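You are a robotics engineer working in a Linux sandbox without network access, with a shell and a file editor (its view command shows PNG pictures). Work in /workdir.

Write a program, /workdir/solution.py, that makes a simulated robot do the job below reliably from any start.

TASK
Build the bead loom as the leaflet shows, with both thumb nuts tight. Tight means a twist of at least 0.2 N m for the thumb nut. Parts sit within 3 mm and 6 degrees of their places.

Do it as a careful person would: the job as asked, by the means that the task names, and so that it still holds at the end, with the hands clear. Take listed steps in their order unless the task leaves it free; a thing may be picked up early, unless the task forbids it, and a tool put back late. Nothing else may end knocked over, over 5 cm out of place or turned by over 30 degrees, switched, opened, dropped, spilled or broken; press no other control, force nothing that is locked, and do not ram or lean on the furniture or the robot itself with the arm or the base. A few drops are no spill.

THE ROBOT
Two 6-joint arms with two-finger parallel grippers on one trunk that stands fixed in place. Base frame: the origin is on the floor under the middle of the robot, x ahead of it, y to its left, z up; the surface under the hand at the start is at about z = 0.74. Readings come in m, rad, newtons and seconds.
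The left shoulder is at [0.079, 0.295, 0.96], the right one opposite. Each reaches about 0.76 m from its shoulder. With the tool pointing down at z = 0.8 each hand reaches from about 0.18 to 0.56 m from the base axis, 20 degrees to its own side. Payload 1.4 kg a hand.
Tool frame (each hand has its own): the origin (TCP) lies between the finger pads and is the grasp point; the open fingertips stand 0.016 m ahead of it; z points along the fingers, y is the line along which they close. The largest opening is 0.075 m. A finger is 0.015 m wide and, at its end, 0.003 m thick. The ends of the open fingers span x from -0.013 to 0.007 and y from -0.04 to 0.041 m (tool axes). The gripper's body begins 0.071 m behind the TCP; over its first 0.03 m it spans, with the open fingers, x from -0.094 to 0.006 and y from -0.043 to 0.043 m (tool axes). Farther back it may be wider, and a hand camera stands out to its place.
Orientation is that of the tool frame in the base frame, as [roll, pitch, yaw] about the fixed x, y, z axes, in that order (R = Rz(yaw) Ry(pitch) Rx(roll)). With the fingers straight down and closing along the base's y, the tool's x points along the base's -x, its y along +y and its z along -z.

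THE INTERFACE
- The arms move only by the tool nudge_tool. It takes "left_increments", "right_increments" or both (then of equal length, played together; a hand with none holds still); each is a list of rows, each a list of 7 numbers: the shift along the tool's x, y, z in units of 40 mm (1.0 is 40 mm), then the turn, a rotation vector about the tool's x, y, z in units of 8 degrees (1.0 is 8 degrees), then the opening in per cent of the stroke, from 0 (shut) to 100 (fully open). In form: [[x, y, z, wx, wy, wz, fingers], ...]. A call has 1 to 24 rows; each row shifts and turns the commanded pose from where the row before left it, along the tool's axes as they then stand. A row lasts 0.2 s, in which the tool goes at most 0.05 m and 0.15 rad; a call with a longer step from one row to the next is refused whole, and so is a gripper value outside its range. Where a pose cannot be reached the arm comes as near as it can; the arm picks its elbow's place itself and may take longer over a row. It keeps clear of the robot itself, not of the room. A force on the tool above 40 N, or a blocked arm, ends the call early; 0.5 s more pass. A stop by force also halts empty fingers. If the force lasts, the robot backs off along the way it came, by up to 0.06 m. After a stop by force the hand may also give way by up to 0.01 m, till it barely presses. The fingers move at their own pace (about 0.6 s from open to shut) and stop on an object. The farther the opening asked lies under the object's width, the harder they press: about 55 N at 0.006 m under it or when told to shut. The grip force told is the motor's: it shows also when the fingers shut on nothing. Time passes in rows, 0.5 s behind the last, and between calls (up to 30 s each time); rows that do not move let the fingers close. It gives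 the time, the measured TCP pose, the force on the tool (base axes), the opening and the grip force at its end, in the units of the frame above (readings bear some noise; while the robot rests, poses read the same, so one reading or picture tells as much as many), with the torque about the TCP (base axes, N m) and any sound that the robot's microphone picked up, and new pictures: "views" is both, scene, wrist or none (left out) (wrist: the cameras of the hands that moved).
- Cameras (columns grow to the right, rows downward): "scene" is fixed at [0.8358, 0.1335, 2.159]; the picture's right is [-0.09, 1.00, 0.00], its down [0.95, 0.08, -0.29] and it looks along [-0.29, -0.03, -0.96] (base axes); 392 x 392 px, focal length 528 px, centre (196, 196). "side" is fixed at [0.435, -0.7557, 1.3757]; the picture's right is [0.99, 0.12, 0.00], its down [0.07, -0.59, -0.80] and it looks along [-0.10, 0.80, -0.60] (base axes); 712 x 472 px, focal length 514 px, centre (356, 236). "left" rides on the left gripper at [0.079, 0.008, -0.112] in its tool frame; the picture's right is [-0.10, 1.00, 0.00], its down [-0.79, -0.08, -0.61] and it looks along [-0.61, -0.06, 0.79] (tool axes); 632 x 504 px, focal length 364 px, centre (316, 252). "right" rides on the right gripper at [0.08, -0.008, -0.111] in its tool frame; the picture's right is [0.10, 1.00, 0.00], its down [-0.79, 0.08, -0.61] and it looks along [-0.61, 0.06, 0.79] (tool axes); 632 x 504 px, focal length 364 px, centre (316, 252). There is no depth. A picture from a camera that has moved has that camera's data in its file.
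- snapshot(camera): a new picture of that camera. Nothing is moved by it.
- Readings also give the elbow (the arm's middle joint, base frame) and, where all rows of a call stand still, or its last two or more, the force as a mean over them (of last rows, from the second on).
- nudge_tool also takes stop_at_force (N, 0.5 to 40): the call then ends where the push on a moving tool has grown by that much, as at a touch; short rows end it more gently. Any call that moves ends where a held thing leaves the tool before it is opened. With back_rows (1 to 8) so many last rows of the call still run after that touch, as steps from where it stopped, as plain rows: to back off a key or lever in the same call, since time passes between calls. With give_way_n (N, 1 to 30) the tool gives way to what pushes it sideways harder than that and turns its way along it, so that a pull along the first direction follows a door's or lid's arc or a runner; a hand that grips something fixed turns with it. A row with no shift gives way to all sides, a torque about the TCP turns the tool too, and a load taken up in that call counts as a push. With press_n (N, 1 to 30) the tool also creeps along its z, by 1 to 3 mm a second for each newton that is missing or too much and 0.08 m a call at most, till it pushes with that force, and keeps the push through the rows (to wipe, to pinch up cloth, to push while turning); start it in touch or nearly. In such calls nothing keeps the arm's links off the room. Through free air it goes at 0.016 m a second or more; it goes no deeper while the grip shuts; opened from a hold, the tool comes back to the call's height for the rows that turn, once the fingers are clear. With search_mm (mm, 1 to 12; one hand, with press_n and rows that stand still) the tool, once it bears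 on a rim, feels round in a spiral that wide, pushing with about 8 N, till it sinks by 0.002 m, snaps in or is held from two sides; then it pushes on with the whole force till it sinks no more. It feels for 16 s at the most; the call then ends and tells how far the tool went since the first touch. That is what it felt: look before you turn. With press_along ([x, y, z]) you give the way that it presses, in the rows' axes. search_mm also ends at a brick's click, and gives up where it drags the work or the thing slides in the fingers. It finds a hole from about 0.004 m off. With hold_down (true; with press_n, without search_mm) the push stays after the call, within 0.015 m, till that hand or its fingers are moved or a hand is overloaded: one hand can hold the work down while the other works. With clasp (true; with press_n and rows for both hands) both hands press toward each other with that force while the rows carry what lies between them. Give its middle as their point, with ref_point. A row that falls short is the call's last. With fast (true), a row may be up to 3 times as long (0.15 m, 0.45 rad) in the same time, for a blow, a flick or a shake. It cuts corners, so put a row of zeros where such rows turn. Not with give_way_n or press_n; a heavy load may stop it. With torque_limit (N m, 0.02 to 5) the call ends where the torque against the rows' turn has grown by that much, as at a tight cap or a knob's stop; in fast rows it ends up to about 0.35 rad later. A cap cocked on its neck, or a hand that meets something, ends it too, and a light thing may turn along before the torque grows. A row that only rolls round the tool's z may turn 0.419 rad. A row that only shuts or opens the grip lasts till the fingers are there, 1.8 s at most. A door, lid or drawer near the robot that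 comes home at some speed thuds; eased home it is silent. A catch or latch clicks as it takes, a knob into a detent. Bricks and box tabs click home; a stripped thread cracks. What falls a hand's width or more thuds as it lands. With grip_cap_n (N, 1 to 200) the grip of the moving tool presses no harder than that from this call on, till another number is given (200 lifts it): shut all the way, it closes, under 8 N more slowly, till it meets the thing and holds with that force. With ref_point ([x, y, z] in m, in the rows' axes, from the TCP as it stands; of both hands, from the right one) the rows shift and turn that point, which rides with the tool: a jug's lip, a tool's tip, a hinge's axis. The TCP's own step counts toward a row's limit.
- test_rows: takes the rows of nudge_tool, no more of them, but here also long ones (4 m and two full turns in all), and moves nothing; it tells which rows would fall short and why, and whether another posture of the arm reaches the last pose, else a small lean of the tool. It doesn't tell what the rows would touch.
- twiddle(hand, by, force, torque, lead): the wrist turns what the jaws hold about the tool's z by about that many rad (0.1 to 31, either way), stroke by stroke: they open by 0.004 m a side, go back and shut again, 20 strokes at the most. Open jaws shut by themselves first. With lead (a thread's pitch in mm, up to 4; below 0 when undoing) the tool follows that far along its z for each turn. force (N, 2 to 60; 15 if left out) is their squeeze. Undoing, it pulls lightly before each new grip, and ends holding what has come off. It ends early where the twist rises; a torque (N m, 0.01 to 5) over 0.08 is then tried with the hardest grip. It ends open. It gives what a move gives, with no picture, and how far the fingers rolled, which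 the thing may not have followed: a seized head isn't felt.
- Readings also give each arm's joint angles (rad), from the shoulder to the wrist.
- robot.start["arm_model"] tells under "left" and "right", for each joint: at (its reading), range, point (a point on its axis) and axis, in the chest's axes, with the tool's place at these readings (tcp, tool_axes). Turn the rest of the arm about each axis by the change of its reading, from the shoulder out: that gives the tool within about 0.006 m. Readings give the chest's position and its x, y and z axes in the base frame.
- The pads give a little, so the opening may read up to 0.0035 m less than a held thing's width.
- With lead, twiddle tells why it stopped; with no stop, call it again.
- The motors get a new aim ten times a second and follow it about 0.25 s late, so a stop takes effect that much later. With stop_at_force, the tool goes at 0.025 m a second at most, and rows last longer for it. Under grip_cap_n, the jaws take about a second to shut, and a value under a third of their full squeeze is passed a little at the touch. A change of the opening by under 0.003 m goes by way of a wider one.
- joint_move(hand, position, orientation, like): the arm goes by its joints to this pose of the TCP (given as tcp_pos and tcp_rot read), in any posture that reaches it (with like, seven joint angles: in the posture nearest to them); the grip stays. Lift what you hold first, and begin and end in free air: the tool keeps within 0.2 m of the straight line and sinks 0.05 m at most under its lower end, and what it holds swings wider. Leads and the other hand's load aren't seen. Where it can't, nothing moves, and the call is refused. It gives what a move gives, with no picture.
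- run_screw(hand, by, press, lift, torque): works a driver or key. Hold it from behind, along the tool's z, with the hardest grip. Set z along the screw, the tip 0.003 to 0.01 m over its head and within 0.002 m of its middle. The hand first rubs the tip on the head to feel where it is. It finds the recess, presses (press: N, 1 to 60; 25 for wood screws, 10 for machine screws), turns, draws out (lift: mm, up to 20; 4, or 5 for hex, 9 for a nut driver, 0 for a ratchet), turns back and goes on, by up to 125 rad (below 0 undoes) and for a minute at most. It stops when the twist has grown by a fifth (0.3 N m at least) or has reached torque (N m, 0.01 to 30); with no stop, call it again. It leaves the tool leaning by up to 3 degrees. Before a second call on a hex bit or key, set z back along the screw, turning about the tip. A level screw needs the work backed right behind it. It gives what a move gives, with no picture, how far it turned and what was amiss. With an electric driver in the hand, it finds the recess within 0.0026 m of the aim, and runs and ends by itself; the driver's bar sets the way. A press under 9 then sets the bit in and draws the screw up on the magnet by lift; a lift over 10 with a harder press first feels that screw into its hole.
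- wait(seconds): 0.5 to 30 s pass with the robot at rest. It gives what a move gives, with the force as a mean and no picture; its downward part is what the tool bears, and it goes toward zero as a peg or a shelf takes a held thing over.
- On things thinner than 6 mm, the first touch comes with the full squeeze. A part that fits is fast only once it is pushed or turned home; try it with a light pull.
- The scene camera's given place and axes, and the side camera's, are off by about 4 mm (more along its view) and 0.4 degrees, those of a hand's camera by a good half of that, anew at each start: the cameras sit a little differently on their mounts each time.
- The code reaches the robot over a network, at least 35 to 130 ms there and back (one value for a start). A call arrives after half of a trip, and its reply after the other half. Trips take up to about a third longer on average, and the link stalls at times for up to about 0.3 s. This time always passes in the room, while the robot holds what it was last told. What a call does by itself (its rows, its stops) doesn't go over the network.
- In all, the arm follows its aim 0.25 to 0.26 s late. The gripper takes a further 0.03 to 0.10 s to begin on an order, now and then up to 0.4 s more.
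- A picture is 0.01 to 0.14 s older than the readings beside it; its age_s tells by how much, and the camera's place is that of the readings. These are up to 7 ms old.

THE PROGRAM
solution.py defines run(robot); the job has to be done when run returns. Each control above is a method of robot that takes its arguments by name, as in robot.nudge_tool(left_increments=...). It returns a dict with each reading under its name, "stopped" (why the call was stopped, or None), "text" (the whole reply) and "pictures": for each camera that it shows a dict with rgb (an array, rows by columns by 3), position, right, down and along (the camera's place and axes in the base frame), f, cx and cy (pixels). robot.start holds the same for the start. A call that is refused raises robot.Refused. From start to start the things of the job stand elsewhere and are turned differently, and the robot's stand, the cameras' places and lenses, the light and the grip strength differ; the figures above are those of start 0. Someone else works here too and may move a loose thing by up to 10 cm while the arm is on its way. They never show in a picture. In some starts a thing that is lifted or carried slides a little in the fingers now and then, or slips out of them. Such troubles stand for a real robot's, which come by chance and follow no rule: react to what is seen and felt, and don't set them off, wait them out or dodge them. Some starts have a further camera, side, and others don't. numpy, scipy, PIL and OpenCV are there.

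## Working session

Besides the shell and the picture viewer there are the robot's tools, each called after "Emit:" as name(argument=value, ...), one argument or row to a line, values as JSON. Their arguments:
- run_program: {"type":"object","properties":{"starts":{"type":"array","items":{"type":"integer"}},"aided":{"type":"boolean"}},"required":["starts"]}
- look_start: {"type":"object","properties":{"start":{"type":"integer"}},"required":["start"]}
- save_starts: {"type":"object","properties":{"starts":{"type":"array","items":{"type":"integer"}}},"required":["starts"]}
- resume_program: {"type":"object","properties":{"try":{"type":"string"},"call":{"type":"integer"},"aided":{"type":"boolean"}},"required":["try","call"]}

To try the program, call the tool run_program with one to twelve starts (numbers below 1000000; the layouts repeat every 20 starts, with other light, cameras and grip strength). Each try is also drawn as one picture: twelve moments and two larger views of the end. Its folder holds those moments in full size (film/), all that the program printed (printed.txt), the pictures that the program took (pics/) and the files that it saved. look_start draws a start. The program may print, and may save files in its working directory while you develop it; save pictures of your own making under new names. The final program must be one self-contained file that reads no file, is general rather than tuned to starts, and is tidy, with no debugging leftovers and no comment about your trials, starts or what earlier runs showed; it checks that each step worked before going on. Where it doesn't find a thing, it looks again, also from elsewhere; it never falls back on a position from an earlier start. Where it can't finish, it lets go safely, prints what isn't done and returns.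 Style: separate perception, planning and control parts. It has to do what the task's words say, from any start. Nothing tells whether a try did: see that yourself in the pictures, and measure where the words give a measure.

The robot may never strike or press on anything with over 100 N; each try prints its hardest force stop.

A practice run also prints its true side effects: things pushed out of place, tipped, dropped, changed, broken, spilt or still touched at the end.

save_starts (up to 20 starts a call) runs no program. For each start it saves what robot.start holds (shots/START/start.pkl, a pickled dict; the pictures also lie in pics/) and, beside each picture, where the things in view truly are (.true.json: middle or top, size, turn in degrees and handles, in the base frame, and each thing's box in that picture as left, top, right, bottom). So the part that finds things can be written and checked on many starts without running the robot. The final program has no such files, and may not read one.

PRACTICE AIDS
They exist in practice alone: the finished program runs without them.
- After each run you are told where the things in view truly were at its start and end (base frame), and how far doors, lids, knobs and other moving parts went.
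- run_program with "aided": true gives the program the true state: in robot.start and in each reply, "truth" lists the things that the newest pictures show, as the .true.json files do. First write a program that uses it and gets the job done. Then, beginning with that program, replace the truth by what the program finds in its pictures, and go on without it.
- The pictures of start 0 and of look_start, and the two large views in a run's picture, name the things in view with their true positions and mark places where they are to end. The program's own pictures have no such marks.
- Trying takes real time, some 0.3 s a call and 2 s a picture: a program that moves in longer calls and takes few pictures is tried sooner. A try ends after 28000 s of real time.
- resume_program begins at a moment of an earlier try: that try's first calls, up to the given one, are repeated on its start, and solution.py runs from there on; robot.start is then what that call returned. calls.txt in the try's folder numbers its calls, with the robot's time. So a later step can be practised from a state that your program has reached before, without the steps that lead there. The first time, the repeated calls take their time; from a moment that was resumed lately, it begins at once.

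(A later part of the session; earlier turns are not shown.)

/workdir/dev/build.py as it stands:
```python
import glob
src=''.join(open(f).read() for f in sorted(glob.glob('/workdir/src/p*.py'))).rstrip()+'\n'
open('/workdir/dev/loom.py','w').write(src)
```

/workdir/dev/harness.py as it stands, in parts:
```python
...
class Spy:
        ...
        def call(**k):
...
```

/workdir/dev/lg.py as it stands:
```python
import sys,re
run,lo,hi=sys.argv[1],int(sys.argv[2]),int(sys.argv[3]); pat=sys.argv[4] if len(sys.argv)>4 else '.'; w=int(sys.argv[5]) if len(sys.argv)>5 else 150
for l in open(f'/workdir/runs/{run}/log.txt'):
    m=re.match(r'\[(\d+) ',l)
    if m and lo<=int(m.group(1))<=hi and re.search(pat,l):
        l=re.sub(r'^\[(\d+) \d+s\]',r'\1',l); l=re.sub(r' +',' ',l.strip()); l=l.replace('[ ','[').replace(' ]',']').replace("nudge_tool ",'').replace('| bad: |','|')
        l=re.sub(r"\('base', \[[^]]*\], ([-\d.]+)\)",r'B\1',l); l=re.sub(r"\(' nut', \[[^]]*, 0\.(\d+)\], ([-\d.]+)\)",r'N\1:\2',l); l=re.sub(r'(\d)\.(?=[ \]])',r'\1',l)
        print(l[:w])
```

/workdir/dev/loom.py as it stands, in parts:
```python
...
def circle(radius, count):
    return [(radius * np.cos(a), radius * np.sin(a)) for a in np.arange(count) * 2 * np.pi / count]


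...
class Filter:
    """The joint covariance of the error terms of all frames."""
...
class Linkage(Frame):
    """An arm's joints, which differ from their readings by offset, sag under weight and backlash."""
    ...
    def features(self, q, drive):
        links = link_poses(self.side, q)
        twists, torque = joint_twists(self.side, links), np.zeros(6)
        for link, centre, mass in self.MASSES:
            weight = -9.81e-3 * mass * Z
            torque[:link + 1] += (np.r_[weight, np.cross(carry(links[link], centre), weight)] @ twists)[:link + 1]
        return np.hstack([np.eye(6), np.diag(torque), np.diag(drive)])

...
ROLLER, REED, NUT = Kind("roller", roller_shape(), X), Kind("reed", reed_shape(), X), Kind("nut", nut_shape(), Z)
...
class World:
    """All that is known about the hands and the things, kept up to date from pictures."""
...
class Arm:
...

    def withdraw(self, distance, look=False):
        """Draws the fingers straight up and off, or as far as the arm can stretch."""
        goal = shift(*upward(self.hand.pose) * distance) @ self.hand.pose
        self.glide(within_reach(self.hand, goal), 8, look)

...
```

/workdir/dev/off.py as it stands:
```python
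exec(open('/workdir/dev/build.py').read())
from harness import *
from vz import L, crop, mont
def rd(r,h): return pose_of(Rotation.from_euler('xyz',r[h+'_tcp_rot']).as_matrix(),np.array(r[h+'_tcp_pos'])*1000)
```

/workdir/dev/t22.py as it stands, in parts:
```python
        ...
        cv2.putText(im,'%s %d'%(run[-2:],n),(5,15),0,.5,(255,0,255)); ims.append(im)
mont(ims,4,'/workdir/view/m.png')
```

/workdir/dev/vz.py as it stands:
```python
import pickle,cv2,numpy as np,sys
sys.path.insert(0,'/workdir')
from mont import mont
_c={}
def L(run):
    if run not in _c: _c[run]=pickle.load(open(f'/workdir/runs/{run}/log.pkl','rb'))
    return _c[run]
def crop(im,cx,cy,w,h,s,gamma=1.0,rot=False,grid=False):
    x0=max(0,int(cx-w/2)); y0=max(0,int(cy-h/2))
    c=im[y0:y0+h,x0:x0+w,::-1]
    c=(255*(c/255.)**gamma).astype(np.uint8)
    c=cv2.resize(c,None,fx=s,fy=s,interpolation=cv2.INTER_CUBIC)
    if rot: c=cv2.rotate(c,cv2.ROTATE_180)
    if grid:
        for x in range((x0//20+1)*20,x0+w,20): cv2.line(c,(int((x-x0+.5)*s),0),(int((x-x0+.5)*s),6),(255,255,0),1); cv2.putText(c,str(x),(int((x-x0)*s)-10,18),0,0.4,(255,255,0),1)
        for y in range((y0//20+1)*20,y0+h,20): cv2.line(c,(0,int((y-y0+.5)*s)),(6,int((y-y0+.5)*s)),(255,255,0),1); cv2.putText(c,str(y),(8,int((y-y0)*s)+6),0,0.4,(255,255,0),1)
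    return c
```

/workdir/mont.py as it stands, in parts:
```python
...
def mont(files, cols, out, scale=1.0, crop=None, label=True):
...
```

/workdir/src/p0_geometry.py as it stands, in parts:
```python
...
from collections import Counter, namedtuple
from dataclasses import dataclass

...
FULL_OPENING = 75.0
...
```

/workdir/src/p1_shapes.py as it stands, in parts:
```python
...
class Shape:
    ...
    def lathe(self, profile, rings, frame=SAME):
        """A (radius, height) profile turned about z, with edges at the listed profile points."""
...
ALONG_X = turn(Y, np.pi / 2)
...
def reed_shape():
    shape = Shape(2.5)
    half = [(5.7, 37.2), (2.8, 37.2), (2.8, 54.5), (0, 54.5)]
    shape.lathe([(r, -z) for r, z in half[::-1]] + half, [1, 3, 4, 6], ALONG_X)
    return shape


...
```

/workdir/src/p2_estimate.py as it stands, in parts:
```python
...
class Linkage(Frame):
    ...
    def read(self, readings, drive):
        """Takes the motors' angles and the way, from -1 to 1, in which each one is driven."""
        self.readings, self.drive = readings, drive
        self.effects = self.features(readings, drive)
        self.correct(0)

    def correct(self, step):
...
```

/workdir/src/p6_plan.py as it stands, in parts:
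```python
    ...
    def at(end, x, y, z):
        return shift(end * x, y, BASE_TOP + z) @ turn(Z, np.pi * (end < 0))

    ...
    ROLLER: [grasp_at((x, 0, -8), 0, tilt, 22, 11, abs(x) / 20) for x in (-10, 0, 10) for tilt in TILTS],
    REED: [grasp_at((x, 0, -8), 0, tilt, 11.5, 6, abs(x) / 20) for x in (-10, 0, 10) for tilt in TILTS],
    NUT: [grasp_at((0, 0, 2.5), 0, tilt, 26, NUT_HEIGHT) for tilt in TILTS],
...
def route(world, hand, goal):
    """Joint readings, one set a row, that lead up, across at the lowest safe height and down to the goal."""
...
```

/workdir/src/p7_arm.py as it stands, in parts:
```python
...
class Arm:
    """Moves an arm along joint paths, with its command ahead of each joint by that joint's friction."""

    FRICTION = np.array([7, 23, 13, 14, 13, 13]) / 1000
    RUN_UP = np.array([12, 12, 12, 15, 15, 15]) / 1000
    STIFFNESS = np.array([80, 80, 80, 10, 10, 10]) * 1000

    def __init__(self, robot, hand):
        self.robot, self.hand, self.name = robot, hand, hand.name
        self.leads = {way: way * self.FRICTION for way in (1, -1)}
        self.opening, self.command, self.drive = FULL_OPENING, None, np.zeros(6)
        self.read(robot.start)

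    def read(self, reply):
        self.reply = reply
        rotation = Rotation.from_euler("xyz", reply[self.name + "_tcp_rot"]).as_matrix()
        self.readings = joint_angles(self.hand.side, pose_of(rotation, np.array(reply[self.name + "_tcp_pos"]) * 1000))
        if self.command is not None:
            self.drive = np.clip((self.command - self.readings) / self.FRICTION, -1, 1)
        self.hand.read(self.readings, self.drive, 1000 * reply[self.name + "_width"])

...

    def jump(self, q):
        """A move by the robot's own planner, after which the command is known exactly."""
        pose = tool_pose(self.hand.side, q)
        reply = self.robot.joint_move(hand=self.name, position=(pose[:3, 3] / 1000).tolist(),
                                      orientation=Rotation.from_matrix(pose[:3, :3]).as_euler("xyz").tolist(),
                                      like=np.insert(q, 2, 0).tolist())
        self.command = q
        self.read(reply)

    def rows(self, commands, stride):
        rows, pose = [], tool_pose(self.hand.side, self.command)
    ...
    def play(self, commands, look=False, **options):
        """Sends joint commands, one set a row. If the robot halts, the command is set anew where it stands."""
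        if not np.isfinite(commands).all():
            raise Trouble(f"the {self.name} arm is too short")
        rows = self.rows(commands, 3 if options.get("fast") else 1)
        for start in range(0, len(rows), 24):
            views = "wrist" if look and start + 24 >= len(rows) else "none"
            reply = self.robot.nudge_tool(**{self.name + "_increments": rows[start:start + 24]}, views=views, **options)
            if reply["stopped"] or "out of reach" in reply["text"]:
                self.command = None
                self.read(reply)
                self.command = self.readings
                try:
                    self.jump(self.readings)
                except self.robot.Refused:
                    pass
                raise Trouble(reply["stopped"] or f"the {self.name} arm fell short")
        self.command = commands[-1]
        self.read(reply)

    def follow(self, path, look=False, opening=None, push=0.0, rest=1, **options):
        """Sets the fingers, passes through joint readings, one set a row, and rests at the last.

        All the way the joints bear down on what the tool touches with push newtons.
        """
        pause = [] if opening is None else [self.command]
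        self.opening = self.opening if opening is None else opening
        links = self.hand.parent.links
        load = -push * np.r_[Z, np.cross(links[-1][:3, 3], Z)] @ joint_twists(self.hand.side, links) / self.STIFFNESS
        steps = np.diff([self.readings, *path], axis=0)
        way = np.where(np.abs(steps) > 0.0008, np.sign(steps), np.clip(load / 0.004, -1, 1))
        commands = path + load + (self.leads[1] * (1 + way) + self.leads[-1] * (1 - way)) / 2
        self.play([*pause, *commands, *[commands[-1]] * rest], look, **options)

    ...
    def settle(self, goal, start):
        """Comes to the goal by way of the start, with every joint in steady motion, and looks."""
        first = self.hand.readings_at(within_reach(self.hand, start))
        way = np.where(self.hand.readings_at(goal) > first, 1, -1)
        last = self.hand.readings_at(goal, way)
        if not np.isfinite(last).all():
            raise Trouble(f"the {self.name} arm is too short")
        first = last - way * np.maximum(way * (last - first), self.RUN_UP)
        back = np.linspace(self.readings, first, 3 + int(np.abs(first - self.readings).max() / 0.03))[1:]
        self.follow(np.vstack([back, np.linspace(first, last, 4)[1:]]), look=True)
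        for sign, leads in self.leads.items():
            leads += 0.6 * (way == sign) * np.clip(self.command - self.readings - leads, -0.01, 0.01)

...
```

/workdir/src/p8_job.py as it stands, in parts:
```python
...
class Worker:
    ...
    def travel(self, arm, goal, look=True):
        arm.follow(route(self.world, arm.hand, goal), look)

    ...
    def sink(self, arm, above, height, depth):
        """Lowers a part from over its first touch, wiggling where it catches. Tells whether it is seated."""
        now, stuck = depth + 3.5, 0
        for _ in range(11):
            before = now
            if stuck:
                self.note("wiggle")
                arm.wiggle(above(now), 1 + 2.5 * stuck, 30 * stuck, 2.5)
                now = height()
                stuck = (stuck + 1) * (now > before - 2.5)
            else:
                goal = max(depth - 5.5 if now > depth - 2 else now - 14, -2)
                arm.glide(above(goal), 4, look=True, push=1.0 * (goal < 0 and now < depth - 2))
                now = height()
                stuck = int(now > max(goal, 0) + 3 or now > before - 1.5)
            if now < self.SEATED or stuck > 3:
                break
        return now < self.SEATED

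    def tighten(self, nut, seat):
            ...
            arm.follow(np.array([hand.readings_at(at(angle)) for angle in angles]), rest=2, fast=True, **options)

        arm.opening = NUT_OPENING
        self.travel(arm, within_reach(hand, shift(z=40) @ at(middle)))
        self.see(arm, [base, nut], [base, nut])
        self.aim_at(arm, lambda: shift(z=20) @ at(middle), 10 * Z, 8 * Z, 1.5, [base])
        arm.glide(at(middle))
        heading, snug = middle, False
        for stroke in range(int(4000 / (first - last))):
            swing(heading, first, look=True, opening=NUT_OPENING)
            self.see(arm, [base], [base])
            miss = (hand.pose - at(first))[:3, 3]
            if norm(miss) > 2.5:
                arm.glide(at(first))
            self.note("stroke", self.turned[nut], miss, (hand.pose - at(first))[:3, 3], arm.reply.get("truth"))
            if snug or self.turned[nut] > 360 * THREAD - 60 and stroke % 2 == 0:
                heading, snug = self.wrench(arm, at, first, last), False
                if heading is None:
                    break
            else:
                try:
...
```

```bash
cd /workdir/dev; cat > t24.py <<'E'
from off import *
np.set_printoptions(precision=0,suppress=True,linewidth=220,formatter={'float':lambda x:'%4.0f'%x})
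run,lo,hi=sys.argv[1],int(sys.argv[2]),int(sys.argv[3])
for n,h,fn,q0,c0,cs,q1,wd in L(run)['moves']:
    if lo<=n<=hi and fn in sys.argv[4:]:
        print(n,h[0],fn[:6],len(cs),'lead0',(c0-q0)*1e3,'first',(cs[-5 if len(cs)>4 else 0]-q0)*1e3,'run',(cs[-1]-cs[-5 if len(cs)>4 else 0])*1e3,'dq',(q1-q0)*1e3,'lead',(cs[-1]-q1)*1e3)
E
python t24.py 018_start36 290 415 settle; grep " aim " ../runs/018_start36/log.txt | awk '{n=substr($1,2)+0; if(n>=290&&n<=415) printf "%s %s %s %s %s; ",n,$4,$5,$6,$7}'
```

```text
295 r settle 7 lead0 [   7   25  -30   -3   -5   -4] first [ -19   54   41  -65  -16  -15] run [  30   18   14  -32   39   37] dq [   3   55   40  -87   13   10] lead [   8   17   15  -11   10   12]
301 r settle 6 lead0 [   3   10   11  -22   11   12] first [ -10   24  -23  -36    0    1] run [  29   12   56  -35   26   26] dq [  10   16   23  -59   10   16] lead [   9   20   10  -12   16   10]
302 r settle 7 lead0 [   9   20   10  -12   16   10] first [ -21  -47  -41   56  -23  -29] run [  29   66   50  -63   41   35] dq [  -3    4    0   13    0   -6] lead [  10   16    9  -20   18   12]
303 r settle 7 lead0 [  10   16    9  -20   18   12] first [ -19  -51  -41   47  -25  -25] run [  30   64   47  -66   43   36] dq [   3  -10    2  -13    1   -2] lead [   8   23    4   -7   16   13]
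313 l settle 7 lead0 [   6   13   -2  -25    2   -1] first [  15   46   64  -86   33   27] run [ -30   19   12  -33  -46  -41] dq [  -7   47   52  -92    0    1] lead [  -8   18   24  -26  -14  -14]
314 l settle 7 lead0 [  -8   18   24  -26  -14  -14] first [  21  -40  -19   46   30   26] run [ -30   59   49  -74  -46  -43] dq [  -2   -2   13   -6   -2   -4] lead [  -7   20   17  -22  -14  -13]
320 l settle 9 lead0 [  -1   13   21  -22    7    7] first [ -13  -53  102 -116   26   -0] run [  29   54   24  -37   15   29] dq [   7   -6  101 -125   29   17] lead [   9    7   26  -27   11   12]
321 l settle 7 lead0 [   9    7   26  -27   11   12] first [ -21  -46  -32   53  -36  -31] run [  29   48   60  -76   43   41] dq [  -2   -1   10   -6   -9   -3] lead [  10    2   18  -18   16   13]
322 l settle 7 lead0 [  10    2   18  -18   16   13] first [ -19  -45  -42   58  -28  -29] run [  29   42   57  -72   44   41] dq [   2   -0   -9   13    4   -2] lead [   8   -3   24  -27   13   14]
323 l settle 7 lead0 [   8   -3   24  -27   13   14] first [ -21  -44  -35   46  -31  -28] run [  28   36   59  -75   43   42] dq [  -2    0   -8    0   -3    5] lead [   9   -8   32  -29   15    9]
331 l settle 6 lead0 [   6  -34   17  -19   12   11] first [ -22  -40  -38   44  -32  -27] run [  28   32   62  -78   44   39] dq [  -1    1    0   -0   -3    1] lead [   7   -8   25  -34   15   11]
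332 l settle 7 lead0 [   7   -8   25  -34   15   11] first [ -21  -39  -41   49  -30  -28] run [  28   30   60  -81   44   39] dq [  -2   -1   -3   -2   -3   -2] lead [   8   -9   23  -30   17   13]
333 l settle 7 lead0 [   8   -9   23  -30   17   13] first [ -20  -38  -40   55  -30  -26] run [  28   29   58  -81   45   40] dq [  -0    0   -8    5    1    2] lead [   8   -9   26  -31   14   13]
342 l settle 6 lead0 [   1  -40   20    4   21    8] first [ -17  -46  -30   25  -22  -32] run [  28   29   59  -81   44   41] dq [   5   -3   -2  -23   11   -2] lead [   5  -13   31  -34   11   11]
343 l settle 7 lead0 [   5  -13   31  -34   11   11] first [ -22  -43  -29   51  -32  -27] run [  26   26   62  -83   42   40] dq [  -1    0    5    4   -8   -3] lead [   5  -17   28  -35   18   16]
344 l settle 7 lead0 [   5  -17   28  -35   18   16] first [ -22  -42  -35   49  -26  -26] run [  25   23   62  -85   45   42] dq [   1   -2    1   -1    8    6] lead [   3  -17   25  -34   10   10]
345 l settle 7 lead0 [   3  -17   25  -34   10   10] first [ -21  -41  -37   51  -35  -31] run [  24   22   60  -85   42   40] dq [  -1   -1   -3   -3   -5   -1] lead [   3  -18   26  -30   11    9]
354 l settle 6 lead0 [  -4   -6   16  -23   -5   -3] first [ -16    0   33  -48  -31  -27] run [  23   15   21  -36   41   38] dq [   3    4   26  -51   -1    5] lead [   3   11   28  -33   10    6]
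355 l settle 7 lead0 [   3   11   28  -33   10    6] first [ -20    4  -34   54  -30  -31] run [  23   15   61  -83   40   36] dq [  -0    7   -2    4   -4   -7] lead [   3   12   28  -34   15   12]
356 l settle 7 lead0 [   3   12   28  -34   15   12] first [ -20    3  -34   51  -27  -26] run [  23   15   61  -84   42   38] dq [   0    5    1    1    3    5] lead [   2   13   26  -33   12    8]
357 l settle 7 lead0 [   2   13   26  -33   12    8] first [ -20    5  -36   51  -30  -30] run [  22   15   60  -84   42   37] dq [   1    3    4   -5   -0    1] lead [   1   17   21  -28   12    6]
358 l settle 7 lead0 [   1   17   21  -28   12    6] first [ -20   -7  -39   55  -29  -30] run [  21   29   57  -81   41   35] dq [  -0   10   -4    2   -0   -0] lead [   1   12   22  -27   13    6]
366 l settle 6 lead0 [  -4  -41   -4   -7    0   -0] first [ -17  -49  -15   -7  -27  -25] run [  21   49   55  -58   41   34] dq [   2    2    3  -19    6   -2] lead [   2   -1   37  -46    9   11]
374 l settle 6 lead0 [  -2  -39   -3   -8    1    0] first [ -16  -46  -15  -11  -25  -26] run [  22   43   61  -61   39   37] dq [   2    2   19  -38   -2    6] lead [   3   -5   27  -35   16    6]
375 l settle 7 lead0 [   3   -5   27  -35   16    6] first [ -18  -49  -31   48  -23  -31] run [  22   37   60  -85   43   35] dq [  -0   -4    5   -4    1   -5] lead [   4   -8   24  -33   19   10]
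376 l settle 7 lead0 [   4   -8   24  -33   19   10] first [ -19  -46  -34   49  -22  -27] run [  23   34   58  -84   46   37] dq [   0   -6    1   -8    9    4] lead [   4   -7   23  -27   14    6]
388 l settle 7 lead0 [  -4    3   29  -35   -1   -5] first [ -16   11   46  -65  -29  -29] run [  23   17   19  -37   45   35] dq [   5   20   33  -64    6    0] lead [   2    8   32  -38   10    6]
389 l settle 7 lead0 [   2    8   32  -38   10    6] first [ -21  -14  -25   48  -33  -29] run [  22   28   61  -85   41   34] dq [   1   -0   15   -8   -4   -3] lead [   0   14   21  -29   13    8]
390 l settle 7 lead0 [   0   14   21  -29   13    8] first [ -21  -26  -37   53  -28  -26] run [  21   45   56  -82   42   35] dq [  -1   11  -13    8    2    4] lead [   1    8   32  -37   11    6]
391 l settle 7 lead0 [   1    8   32  -37   11    6] first [ -21  -38  -23   45  -31  -30] run [  21   47   61  -85   41   35] dq [   1    0    5   -2   -2   -3] lead [  -1    9   33  -39   12    8]
392 l settle 7 lead0 [  -1    9   33  -39   12    8] first [ -20  -38  -28   46  -27  -26] run [  20   48   63  -88   41   35] dq [  -0    0    7   -7    2    6] lead [  -1    9   29  -35   11    3]
402 l settle 6 lead0 [  -4  -37   -9   -2   -1   -4] first [ -16  -45  -20   19  -28  -28] run [  19   49   61  -87   41   33] dq [   1    1   21  -35   -3    1] lead [   1    3   20  -33   16    5]
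403 l settle 7 lead0 [   1    3   20  -33   16    5] first [ -18  -46  -39   51  -23  -28] run [  20   46   56  -85   44   33] dq [  -0   -5  -17    6    2   -1] lead [   2    4   34  -40   18    5]
404 l settle 6 lead0 [   2    4   34  -40   18    5] first [ -19  -43  -20   43  -27  -29] run [  21   45   61  -88   46   33] dq [   0    0   16   -9    1   -1] lead [   2    1   25  -36   18    5]
405 l settle 7 lead0 [   2    1   25  -36   18    5] first [ -19  -44  -37   53  -28  -28] run [  21   43   59  -87   47   33] dq [   1   -1   -9    6    5    1] lead [   2   -0   32  -41   14    4]
414 l settle 6 lead0 [  -1  -38   -5   -4    4   -0] first [ -16  -47  -15   17  -26  -24] run [  21   41   61  -90   44   33] dq [   2    1   17  -30    3    4] lead [   3   -7   29  -43   15    4]
415 l settle 7 lead0 [   3   -7   29  -43   15    4] first [ -18  -48  -32   47  -29  -27] run [  22   37   61  -92   44   33] dq [  -0   -3   -4   -5   -4   -3] lead [   4   -8   33  -40   19    9]
295 [-0.4 0.2 -2.7] 0.47; 301 [-0.3 1.6 -1. ]; 302 [-2.3 -1.7 -4. ]; 303 [0.9 1.1 1. ]; 313 [2.2 0.1 2.1] 0.44; 314 [-1. 0.4 -0.3] 0.11; 320 [ 0.6 0.3 -4.1]; 321 [-1.2 0.1 -6.4] 0.56; 322 [-1.9 0.3 -4.2] 0.77; 323 [ 0.4 -0.3 -2.2]; 331 [-3. 0.3 -3.8] 0.70; 332 [-1.2 0.5 -2.8] 0.33; 333 [ 0.4 0.3 -0.9]; 342 [ 0.4 -1.1 -2.; 343 [-2.2 -1.1 -3.7] 0.68; 344 [-1.7 -0.2 -3.4] 0.54; 345 [-0.3 -1.4 -2.1] 0.07; 354 [ 3.3 -2.1 12.6]; 355 [ 1.9 -2.1 9.5]; 356 [ 0.9 -1.6 7.2]; 357 [ 0.5 -1.9 5.1]; 358 [ 0.2 -1.8 1.7]; 366 [-0.4 0.4 -2.5] 1.08; 374 [-1.9 -1.2 -5. ]; 375 [-2.5 -0.8 -4.6] 0.85; 376 [ 0.4 -0.3 -1.7]; 388 [ 2.9 -2.1 8.; 389 [-0.3 -2.1 4.3] 0.68; 390 [ 1.2 -2.1 2.7]; 391 [-0.4 -2.4 1.1] 0.40; 392 [-0.8 -1.7 -0.3] 0.04; 402 [-3.8 -0.6 -5.5] 0.92; 403 [ 1.4 -1.6 1.1]; 404 [-2. -0.4 -3.4] 0.45; 405 [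 0.1 -0.5 -0.9]; 414 [-2.2 0.2 -4.6] 0.79; 415 [ 0.5 -1. -1.5]; 
```

```bash
cd /workdir/dev; cat > t25.py <<'E'
from off import *
import glob, matplotlib; matplotlib.use('Agg'); import matplotlib.pyplot as plt
runs=sorted(glob.glob('/workdir/runs/01[578]_*'))
fig,ax=plt.subplots(3,4,figsize=(16,10)); ax=ax.ravel()
D=[]
for ri,run in enumerate(runs):
    try: mv=L(run.split('/')[-1]).get('moves',[])
    except Exception as e: continue
    for m in mv:
        n,h,fn,q0,c0,cs,q1=m[:7]
        if fn not in('travel','glide','settle'): continue
        path=np.vstack([c0,cs]); side=SIDES[h]
        lk=Linkage(Filter(),side); tq=np.diag(lk.features(q1,np.zeros(6))[:,6:12])
        for j in range(6):
            d=np.diff(path[:,j]); nz=np.flatnonzero(abs(d)>1e-5)
            if not len(nz): continue
            w=np.sign(d[nz[-1]]); k=nz[-1]
            while k>0 and d[k-1]*w>=0: k-=1
            run_=abs(path[-1,j]-path[k,j])
            if fn!='settle' and (run_>0.11 or k==0 and (q1-q0)[j]*w>0.01) and not (fn=='glide' and (q1-q0)[1]>0): D.append((ri*2+(side>0),j,w,tq[j],(cs[-1]-q1)[j]*1e3,n))
D=np.array(D); np.save('leads.npy',D)
for j in range(6):
    d=D[D[:,1]==j]; ax[j].scatter(d[:,3] if 0<j<5 else d[:,5],d[:,4],c=d[:,0],cmap='tab20',s=8); ax[j].set_title('j%d'%j); ax[j].set_ylim(-60,60); ax[j].grid()
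    ax[6+j].scatter(d[:,0]+.2*d[:,2],d[:,4],c=d[:,5],s=8); ax[6+j].set_title('j%d by arm'%j); ax[6+j].set_ylim(-60,60); ax[6+j].grid()
plt.tight_layout(); plt.savefig('/workdir/view/m.png',dpi=80)
E
python t25.py
```

```text
Traceback (most recent call last):
  File "/workdir/dev/t25.py", line 2, in <module>
    import glob, matplotlib; matplotlib.use('Agg'); import matplotlib.pyplot as plt
    ^^^^^^^^^^^^^^^^^^^^^^^
ModuleNotFoundError: No module named 'matplotlib'
```

View /workdir/view/m.png

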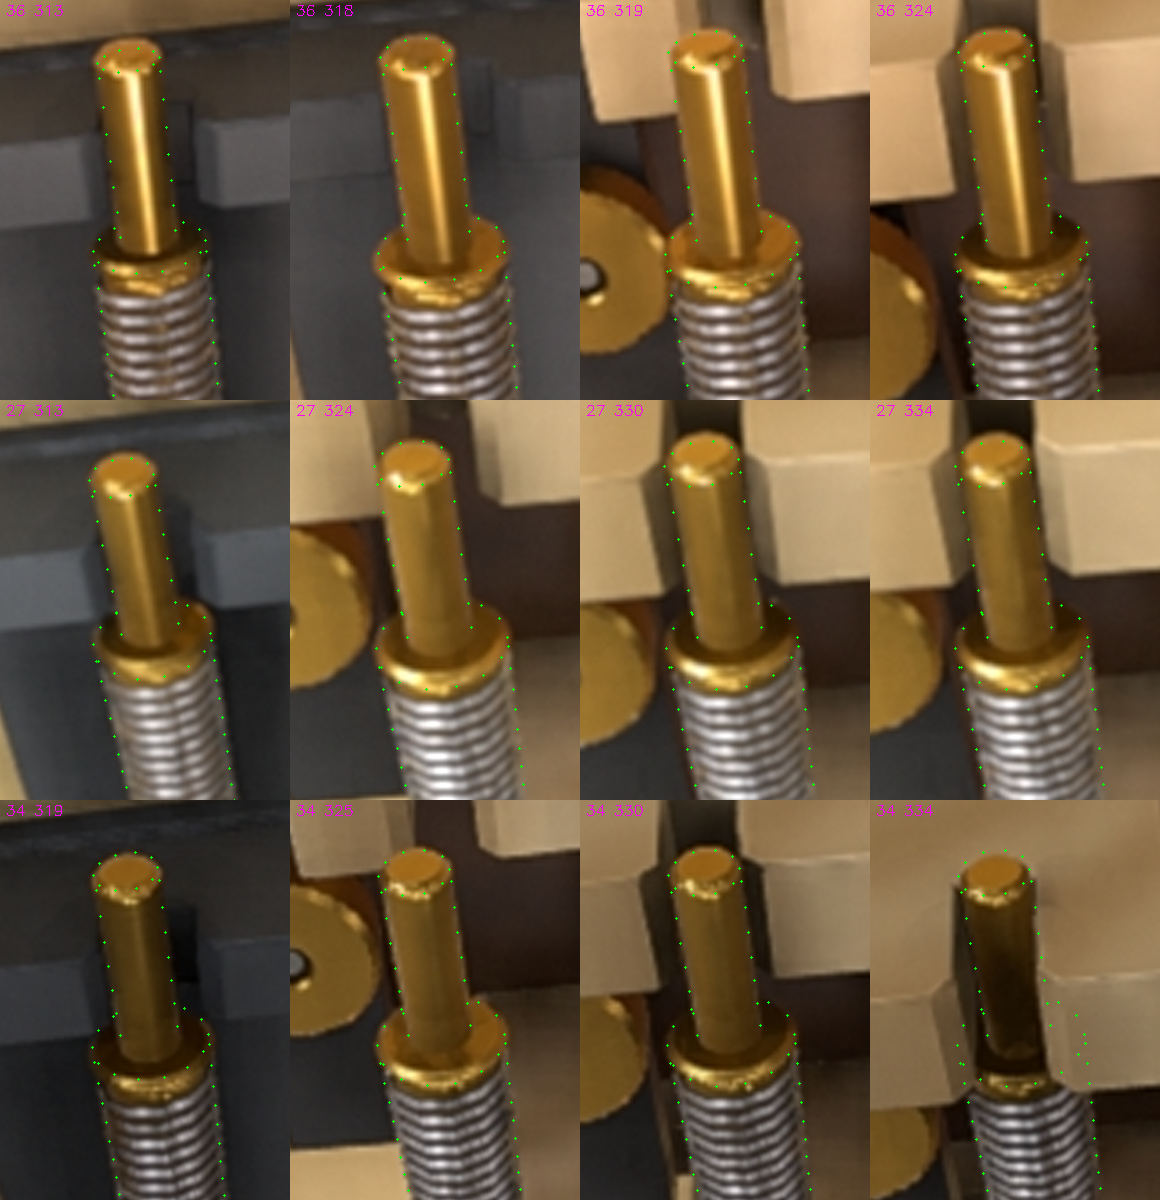

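```bash
cd /workdir/dev; cat > pl.py <<'E'
import numpy as np, cv2
def scatter(x,y,c=None,title='',yl=None,size=(400,300)):
    W,H=size; im=np.full((H,W,3),255,np.uint8); x=np.array(x,float); y=np.array(y,float)
    x0,x1=x.min(),x.max()+1e-9; y0,y1=yl or (y.min(),y.max()+1e-9)
    X=lambda v:int(30+(v-x0)/(x1-x0)*(W-40)); Y=lambda v:int(H-15-(v-y0)/(y1-y0)*(H-30))
    for v in np.linspace(y0,y1,7): cv2.line(im,(30,Y(v)),(W,Y(v)),(220,220,220)); cv2.putText(im,'%.3g'%v,(0,Y(v)+4),0,.35,(0,0,0))
    for v in np.linspace(x0,x1,5): cv2.putText(im,'%.3g'%v,(X(v)-15,H-2),0,.35,(0,0,0))
    c=np.zeros(len(x)) if c is None else np.array(c,float); c=((c-c.min())/(np.ptp(c)+1e-9)*255).astype(np.uint8); col=cv2.applyColorMap(c[:,None],cv2.COLORMAP_TURBO)[:,0]
    for a,b,k in zip(x,y,col): cv2.circle(im,(X(a),Y(b)),2,k.tolist(),-1)
    cv2.putText(im,title,(40,11),0,.45,(0,0,0)); return im
E
sed -i 's/^import glob, matplotlib.*/import glob; from pl import scatter/; /^fig,ax/d; /^for j in range(6):$/,$d' t25.py; cat >> t25.py <<'E'
ims=[]
for j in range(6):
    d=D[D[:,1]==j]; ims.append(scatter(d[:,3] if 0<j<5 else d[:,5],d[:,4],d[:,0],'j%d'%j,(-60,60)))
for j in range(6):
    d=D[D[:,1]==j]; ims.append(scatter(d[:,0]+.2*d[:,2],d[:,4],d[:,5],'j%d by arm'%j,(-60,60)))
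mont(ims,3,'/workdir/view/m.png')
E
python t25.py
```

```text
(no output)
```

View /workdir/view/m.png

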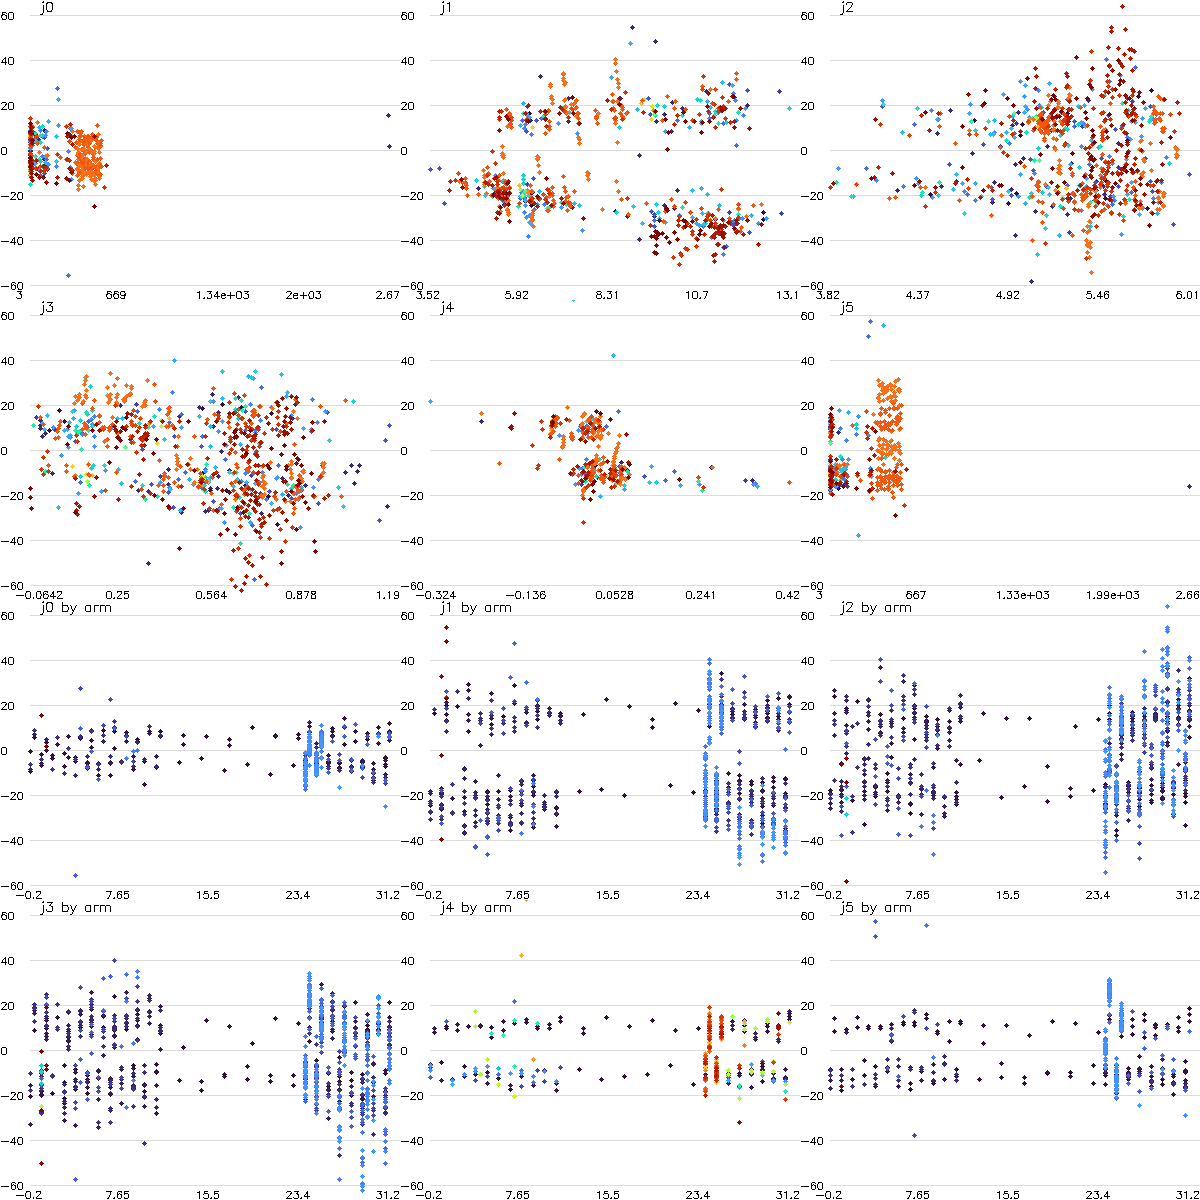

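```bash
cd /workdir/dev; cat > t26.py <<'E'
from off import *
from pl import scatter
ims=[]
for run in sys.argv[1:]:
  for hh in('left',):
    D=[]
    for n,h,fn,q0,c0,cs,q1,wd in L(run)['moves']:
        if h==hh and fn in('travel','settle','withdraw'):
            D.append((n,*(cs[-1]-q1)*1e3,['travel','settle','withdraw'].index(fn)))
    D=np.array(D)
    for j in (0,1,2,3): ims.append(scatter(D[:,0],D[:,1+j],D[:,-1],run+' j%d'%j,(-60,60)))
mont(ims,4,'/workdir/view/m.png')
E
python t26.py 018_start27 018_start34 018_start36; sed -n 1,5p ../runs/018_start34/calls.txt | cut -c1-400
```

```text
1 1.6 s joint_move
2 3.4 s joint_move
3 3.5 s snapshot
4 8.5 s nudge_tool
5 12.9 s nudge_tool
```

View /workdir/view/m.png

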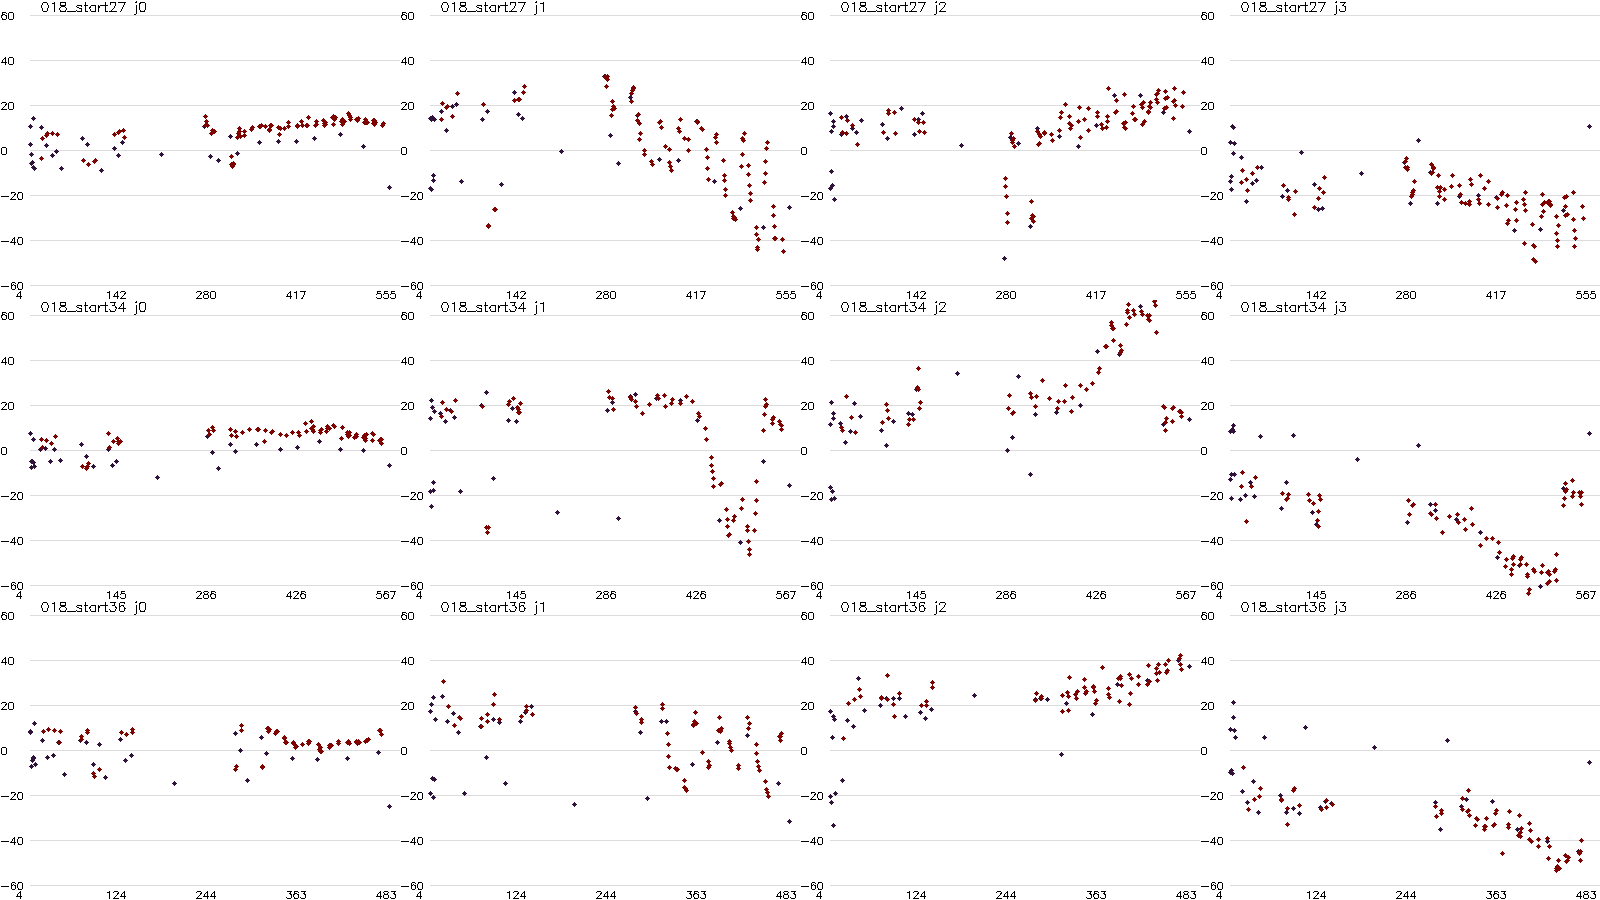

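```bash
cd /workdir; grep -h -B1 -A1 "left the tool\|slid" runs/01[4-8]*/log.txt | cut -c1-200 | head -30; for r in 018_start27 018_start34 018_start36; do python dev/lg.py $r 265 312 "^.*\] at \[" 100 | xargs -d'\n' echo; done
```

```text
[183 478s] stroke [ 0.3 -0.1 -0. ] [ 0.2 -0.   1.3] [('base', [0.479, 0.033, 0.766], -89.0), (' nut', [0.478, 0.115, 0.787], -134.0)]
[184 482s] !! nudge_tool stopped in row 13 (left hand): the held thing left the tool; the commanded pose is now the measured one | left joints allow a turn about the tool's z of: [0.175, -4.014] stopp
[184 482s]    end [-5.5 -5.1  1.5] [ 1.1 -1.   1.5  1.  -1.   0. ]
--
[2630 4481s] stroke [-18.5  16.3  -6.1] [  1.5   0.2 -10. ] [('base', [0.315, 0.011, 0.765], -139.0), (' nut', [0.376, 0.065, 0.786], 137.0)]
[2631 4484s] !! nudge_tool stopped in row 6 (left hand): the held thing left the tool; the commanded pose is now the measured one | left joints allow a turn about the tool's z of: [2.094, -0.873] stop
[2631 4484s]    end [-14.2  -9.8  21.4] [-1.7  2.9 -0.3 -9.   2.  -2. ]
[2632 4488s]    see l base 0.02/179 nut 0.14/87 | bad: cheek 0.03/215 bar 0.02/57 | hand [2.6 0.4 2.7]
[2633 4490s] !! nudge_tool stopped in row 6 (left hand): the held thing left the tool; the commanded pose is now the measured one | left joints allow a turn about the tool's z of: [2.269, -0.698] stop
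[2633 4490s]    see l base 0.11/167 nut 0.17/73 | bad: cheek 0.07/164 cheek 0.06/98 bar 0.50/52 bar 0.17/96 | hand [-4.   1.3  0.7]
--
[129 318s] in hand [ -3.6   3.  -22.9   0.1   0.1   0. ]
[130 320s] !! nudge_tool stopped in row 1 (left hand): the held thing left the tool; the commanded pose is now the measured one | left joints allow a turn about the tool's z of: [2.094, -2.094] stoppe
[130 320s]    see l base 0.85/135 nut 0.81/87 | bad:  | hand [1.  0.7 0.5]
--
[258 728s] stroke [ 5.8 -5.1  5.8] [ 0.  -0.1  1.5] [('base', [0.515, -0.032, 0.766], -91.0), (' nut', [0.514, -0.114, 0.787], 155.0)]
[259 731s] !! nudge_tool stopped in row 4 (right hand): the held thing left the tool; the commanded pose is now the measured one | right joints allow a turn about the tool's z of: [1.047, -0.175] stop
[259 731s]    end [12.2 -9.4 13.3] [-4.7 -1.   0.3  2.   1.   2. ]
--
[184 516s] stroke [-1.6 -0.6  5.9] [0.1 0.2 1.4] [('base', [0.511, 0.066, 0.766], -85.0), (' nut', [0.503, 0.148, 0.787], -152.0)]
[185 519s] !! nudge_tool stopped in row 7 (left hand): the held thing left the tool; the commanded pose is now the measured one | left joints allow a turn about the tool's z of: [2.269, -1.92] stopped
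[185 519s]    end [-8.8  1.4  8.6] [ 0.6 -0.2 -0.7 -3.   5.  -3. ]
--
[369 821s] stroke [-13.   19.3   0.1] [0.1 0.  7.1] [('base', [0.468, 0.05, 0.766], -87.0), (' nut', [0.464, 0.132, 0.787], 3.0), (' nut', [0.472, -0.032, 0.793], 25.0)]
[370 823s] !! nudge_tool stopped in row 6 (right hand): the held thing left the tool; the commanded pose is now the measured one | right joints allow a turn about the tool's z of: [3.316, -0.873] stop
[370 823s]    end [ 5.4  6.5 16.1] [-4.8 -2.4 -0.6 -2.  -5.   0. ]
--
[347 877s] in hand [-2.3 -0.2 -0.5  0.1  0.9  0.1] 10.70
[348 879s] !! nudge_tool | stopped in row 8 (left hand): the held thing left the tool; the commanded pose is now the measured one
[349 880s] TROUBLE stopped in row 8 (left hand): the held thing left the tool; the commanded pose is now the measured one
287 at [-1 -0.1 20.2 0 0.1 0.1] 288 at [-0.6 -0.2 6.6 0.1 0.2 0.1] 289 at [0.1 0.2 -1.4 0 -0.8 0.6] 304 at [-1 0.3 18.4 -0 0.2 0.1] 305 at [-0.7 0.3 5.4 -0 0.1 0] 306 at [-1.7 -0.1 0.6 -0.1 0.3 0.1]
292 at [0 0.4 20.2 0.1 0.2 0.1] 293 at [0.2 0.1 7.9 0 0.1 0.1] 294 at [-1.1 0.1 0.7 -0.1 0.2 0.1] 310 at [-0.2 -2.1 19.6 -0.4 -0.1 -0.3] 311 at [-0.5 -0.3 6.2 0.3 -0.1 -0.1] 312 at [-1 -0.3 0.7 0.3 -0 -0.1]
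287 at [-0.2 0.3 19.9 -0.1 -0.1 0.3] 288 at [-0.3 0.4 5.5 -0.1 0.1 0.2] 289 at [-0.4 0.4 -1 -0.2 -0.4 0.1] 304 at [-0.1 0.5 18.5 -0.1 -0 0.1] 305 at [0.6 0.3 5.3 -0.2 -0.2 0.1] 306 at [-0.8 0.3 0.4 -0.1 0.1 0.2]
```

```bash
cd /workdir; python - <<'E'
import re
def sub(f,a,b):
    s=open(f).read(); assert s.count(a)==1,(f,a,s.count(a)); open(f,'w').write(s.replace(a,b))
sub('src/p1_shapes.py','''    half = [(5.7, 37.2), (2.8, 37.2), (2.8, 54.5), (0, 54.5)]
    shape.lathe([(r, -z) for r, z in half[::-1]] + half, [1, 3, 4, 6], ALONG_X)''','''    half = [(5.95, 35.3), (6, 35.3), (6, 37.3), (3, 37.3), (3, 55), (0, 55)]
    shape.lathe([(r, -z) for r, z in half[::-1]] + half, [1, 3, 4, 7, 8, 10], ALONG_X)''')
sub('src/p6_plan.py','tilt, 11.5, 6,','tilt, 12, 6,')
f='src/p7_arm.py'
sub(f,'''    FRICTION = np.array([7, 23, 13, 14, 13, 13]) / 1000
''','''    FRICTION = np.array([7, 18, 14, 14, 13, 13]) / 1000
''')
sub(f,'''        self.leads = {way: way * self.FRICTION for way in (1, -1)}
        self.opening, self.command, self.drive = FULL_OPENING, None, np.zeros(6)
''','''        self.trims = {way: np.zeros(6) for way in (1, -1)}
        self.opening, self.command, self.drive, self.calls = FULL_OPENING, None, np.zeros(6), 0
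''')
sub(f,'''    def jump(self, q):''','''    def leads(self, way):
        """How far the command runs ahead of each joint that moves this way. Lifting a long arm takes more."""
        lifting = 0.0028 * self.hand.parent.weight[1] - 0.013
        return way * self.FRICTION + self.trims[way] - (way < 0) * lifting * np.eye(6)[1]

    def jump(self, q):''')
sub(f,'''        self.command = q
        self.read(reply)

''','''        self.command, self.calls = q, 0
        self.read(reply)

    def reset(self):
        """Sets the command anew, since the robot's drifts from it with every call."""
        with suppress(self.robot.Refused):
            self.jump(self.command)

''')
sub(f,'''                self.command = self.readings
                try:
                    self.jump(self.readings)
                except self.robot.Refused:
                    pass
''','''                self.command = self.readings
                self.reset()
''')
sub(f,'''        self.command = commands[-1]
        self.read(reply)''','''        self.command, self.calls = commands[-1], self.calls + 1
        self.read(reply)''')
sub(f,'''        commands = path + load + (self.leads[1] * (1 + way) + self.leads[-1] * (1 - way)) / 2''','''        commands = path + load + (self.leads(1) * (1 + way) + self.leads(-1) * (1 - way)) / 2''')
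sub(f,'''        for sign, leads in self.leads.items():
            leads += 0.6 * (way == sign) * np.clip(self.command - self.readings - leads, -0.01, 0.01)''','''        for sign, trims in self.trims.items():
            trims[:] = np.clip(trims + 0.5 * (way == sign) * np.clip(last - self.readings, -0.01, 0.01), -0.009, 0.009)''')
sub('src/p0_geometry.py','from dataclasses','from contextlib import suppress\nfrom dataclasses')
sub('src/p2_estimate.py','''        self.effects = self.features(readings, drive)
''','''        self.effects = self.features(readings, drive)
        self.weight = np.diag(self.effects, 6)
''')
f='src/p8_job.py'
sub(f,'''        arm.follow(route(self.world, arm.hand, goal), look)''','''        if arm.calls > 4:
            arm.reset()
        arm.follow(route(self.world, arm.hand, goal), look)''')
sub(f,'''        for stroke in range(int(4000 / (first - last))):
''','''        for stroke in range(int(4000 / (first - last))):
''')
sub(f,'''            miss = (hand.pose - at(first))[:3, 3]
            if norm''','''            if arm.calls > 16:
                arm.reset()
            miss = (hand.pose - at(first))[:3, 3]
            if norm''')
sub(f,'''            if now < self.SEATED or stuck > 3:
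                break
        return now < self.SEATED''','''            if now < (min(2 * self.SEATED, depth / 3) if stuck > 1 else self.SEATED):
                return True
            if stuck > 3:
                break
        return False''')
E
python dev/build.py; cat dev/build.py; cat solution.py; cd dev; python -c "
from off import *
print(len(REED.shape.edges),len(REED.shape.rods),len(REED.shape.planes)); h=World().hands['left']; print(h.parent.weight)"
```

```text
import glob
src=''.join(open(f).read() for f in sorted(glob.glob('/workdir/src/p*.py'))).rstrip()+'\n'
open('/workdir/dev/loom.py','w').write(src)
import sys; sys.path.insert(0,'/workdir/dev')
from harness import *
run=wrap(loom.run)
80 44 5
[ 0.  -1.4 -1.4 -0.1 -0.7  0. ]
```

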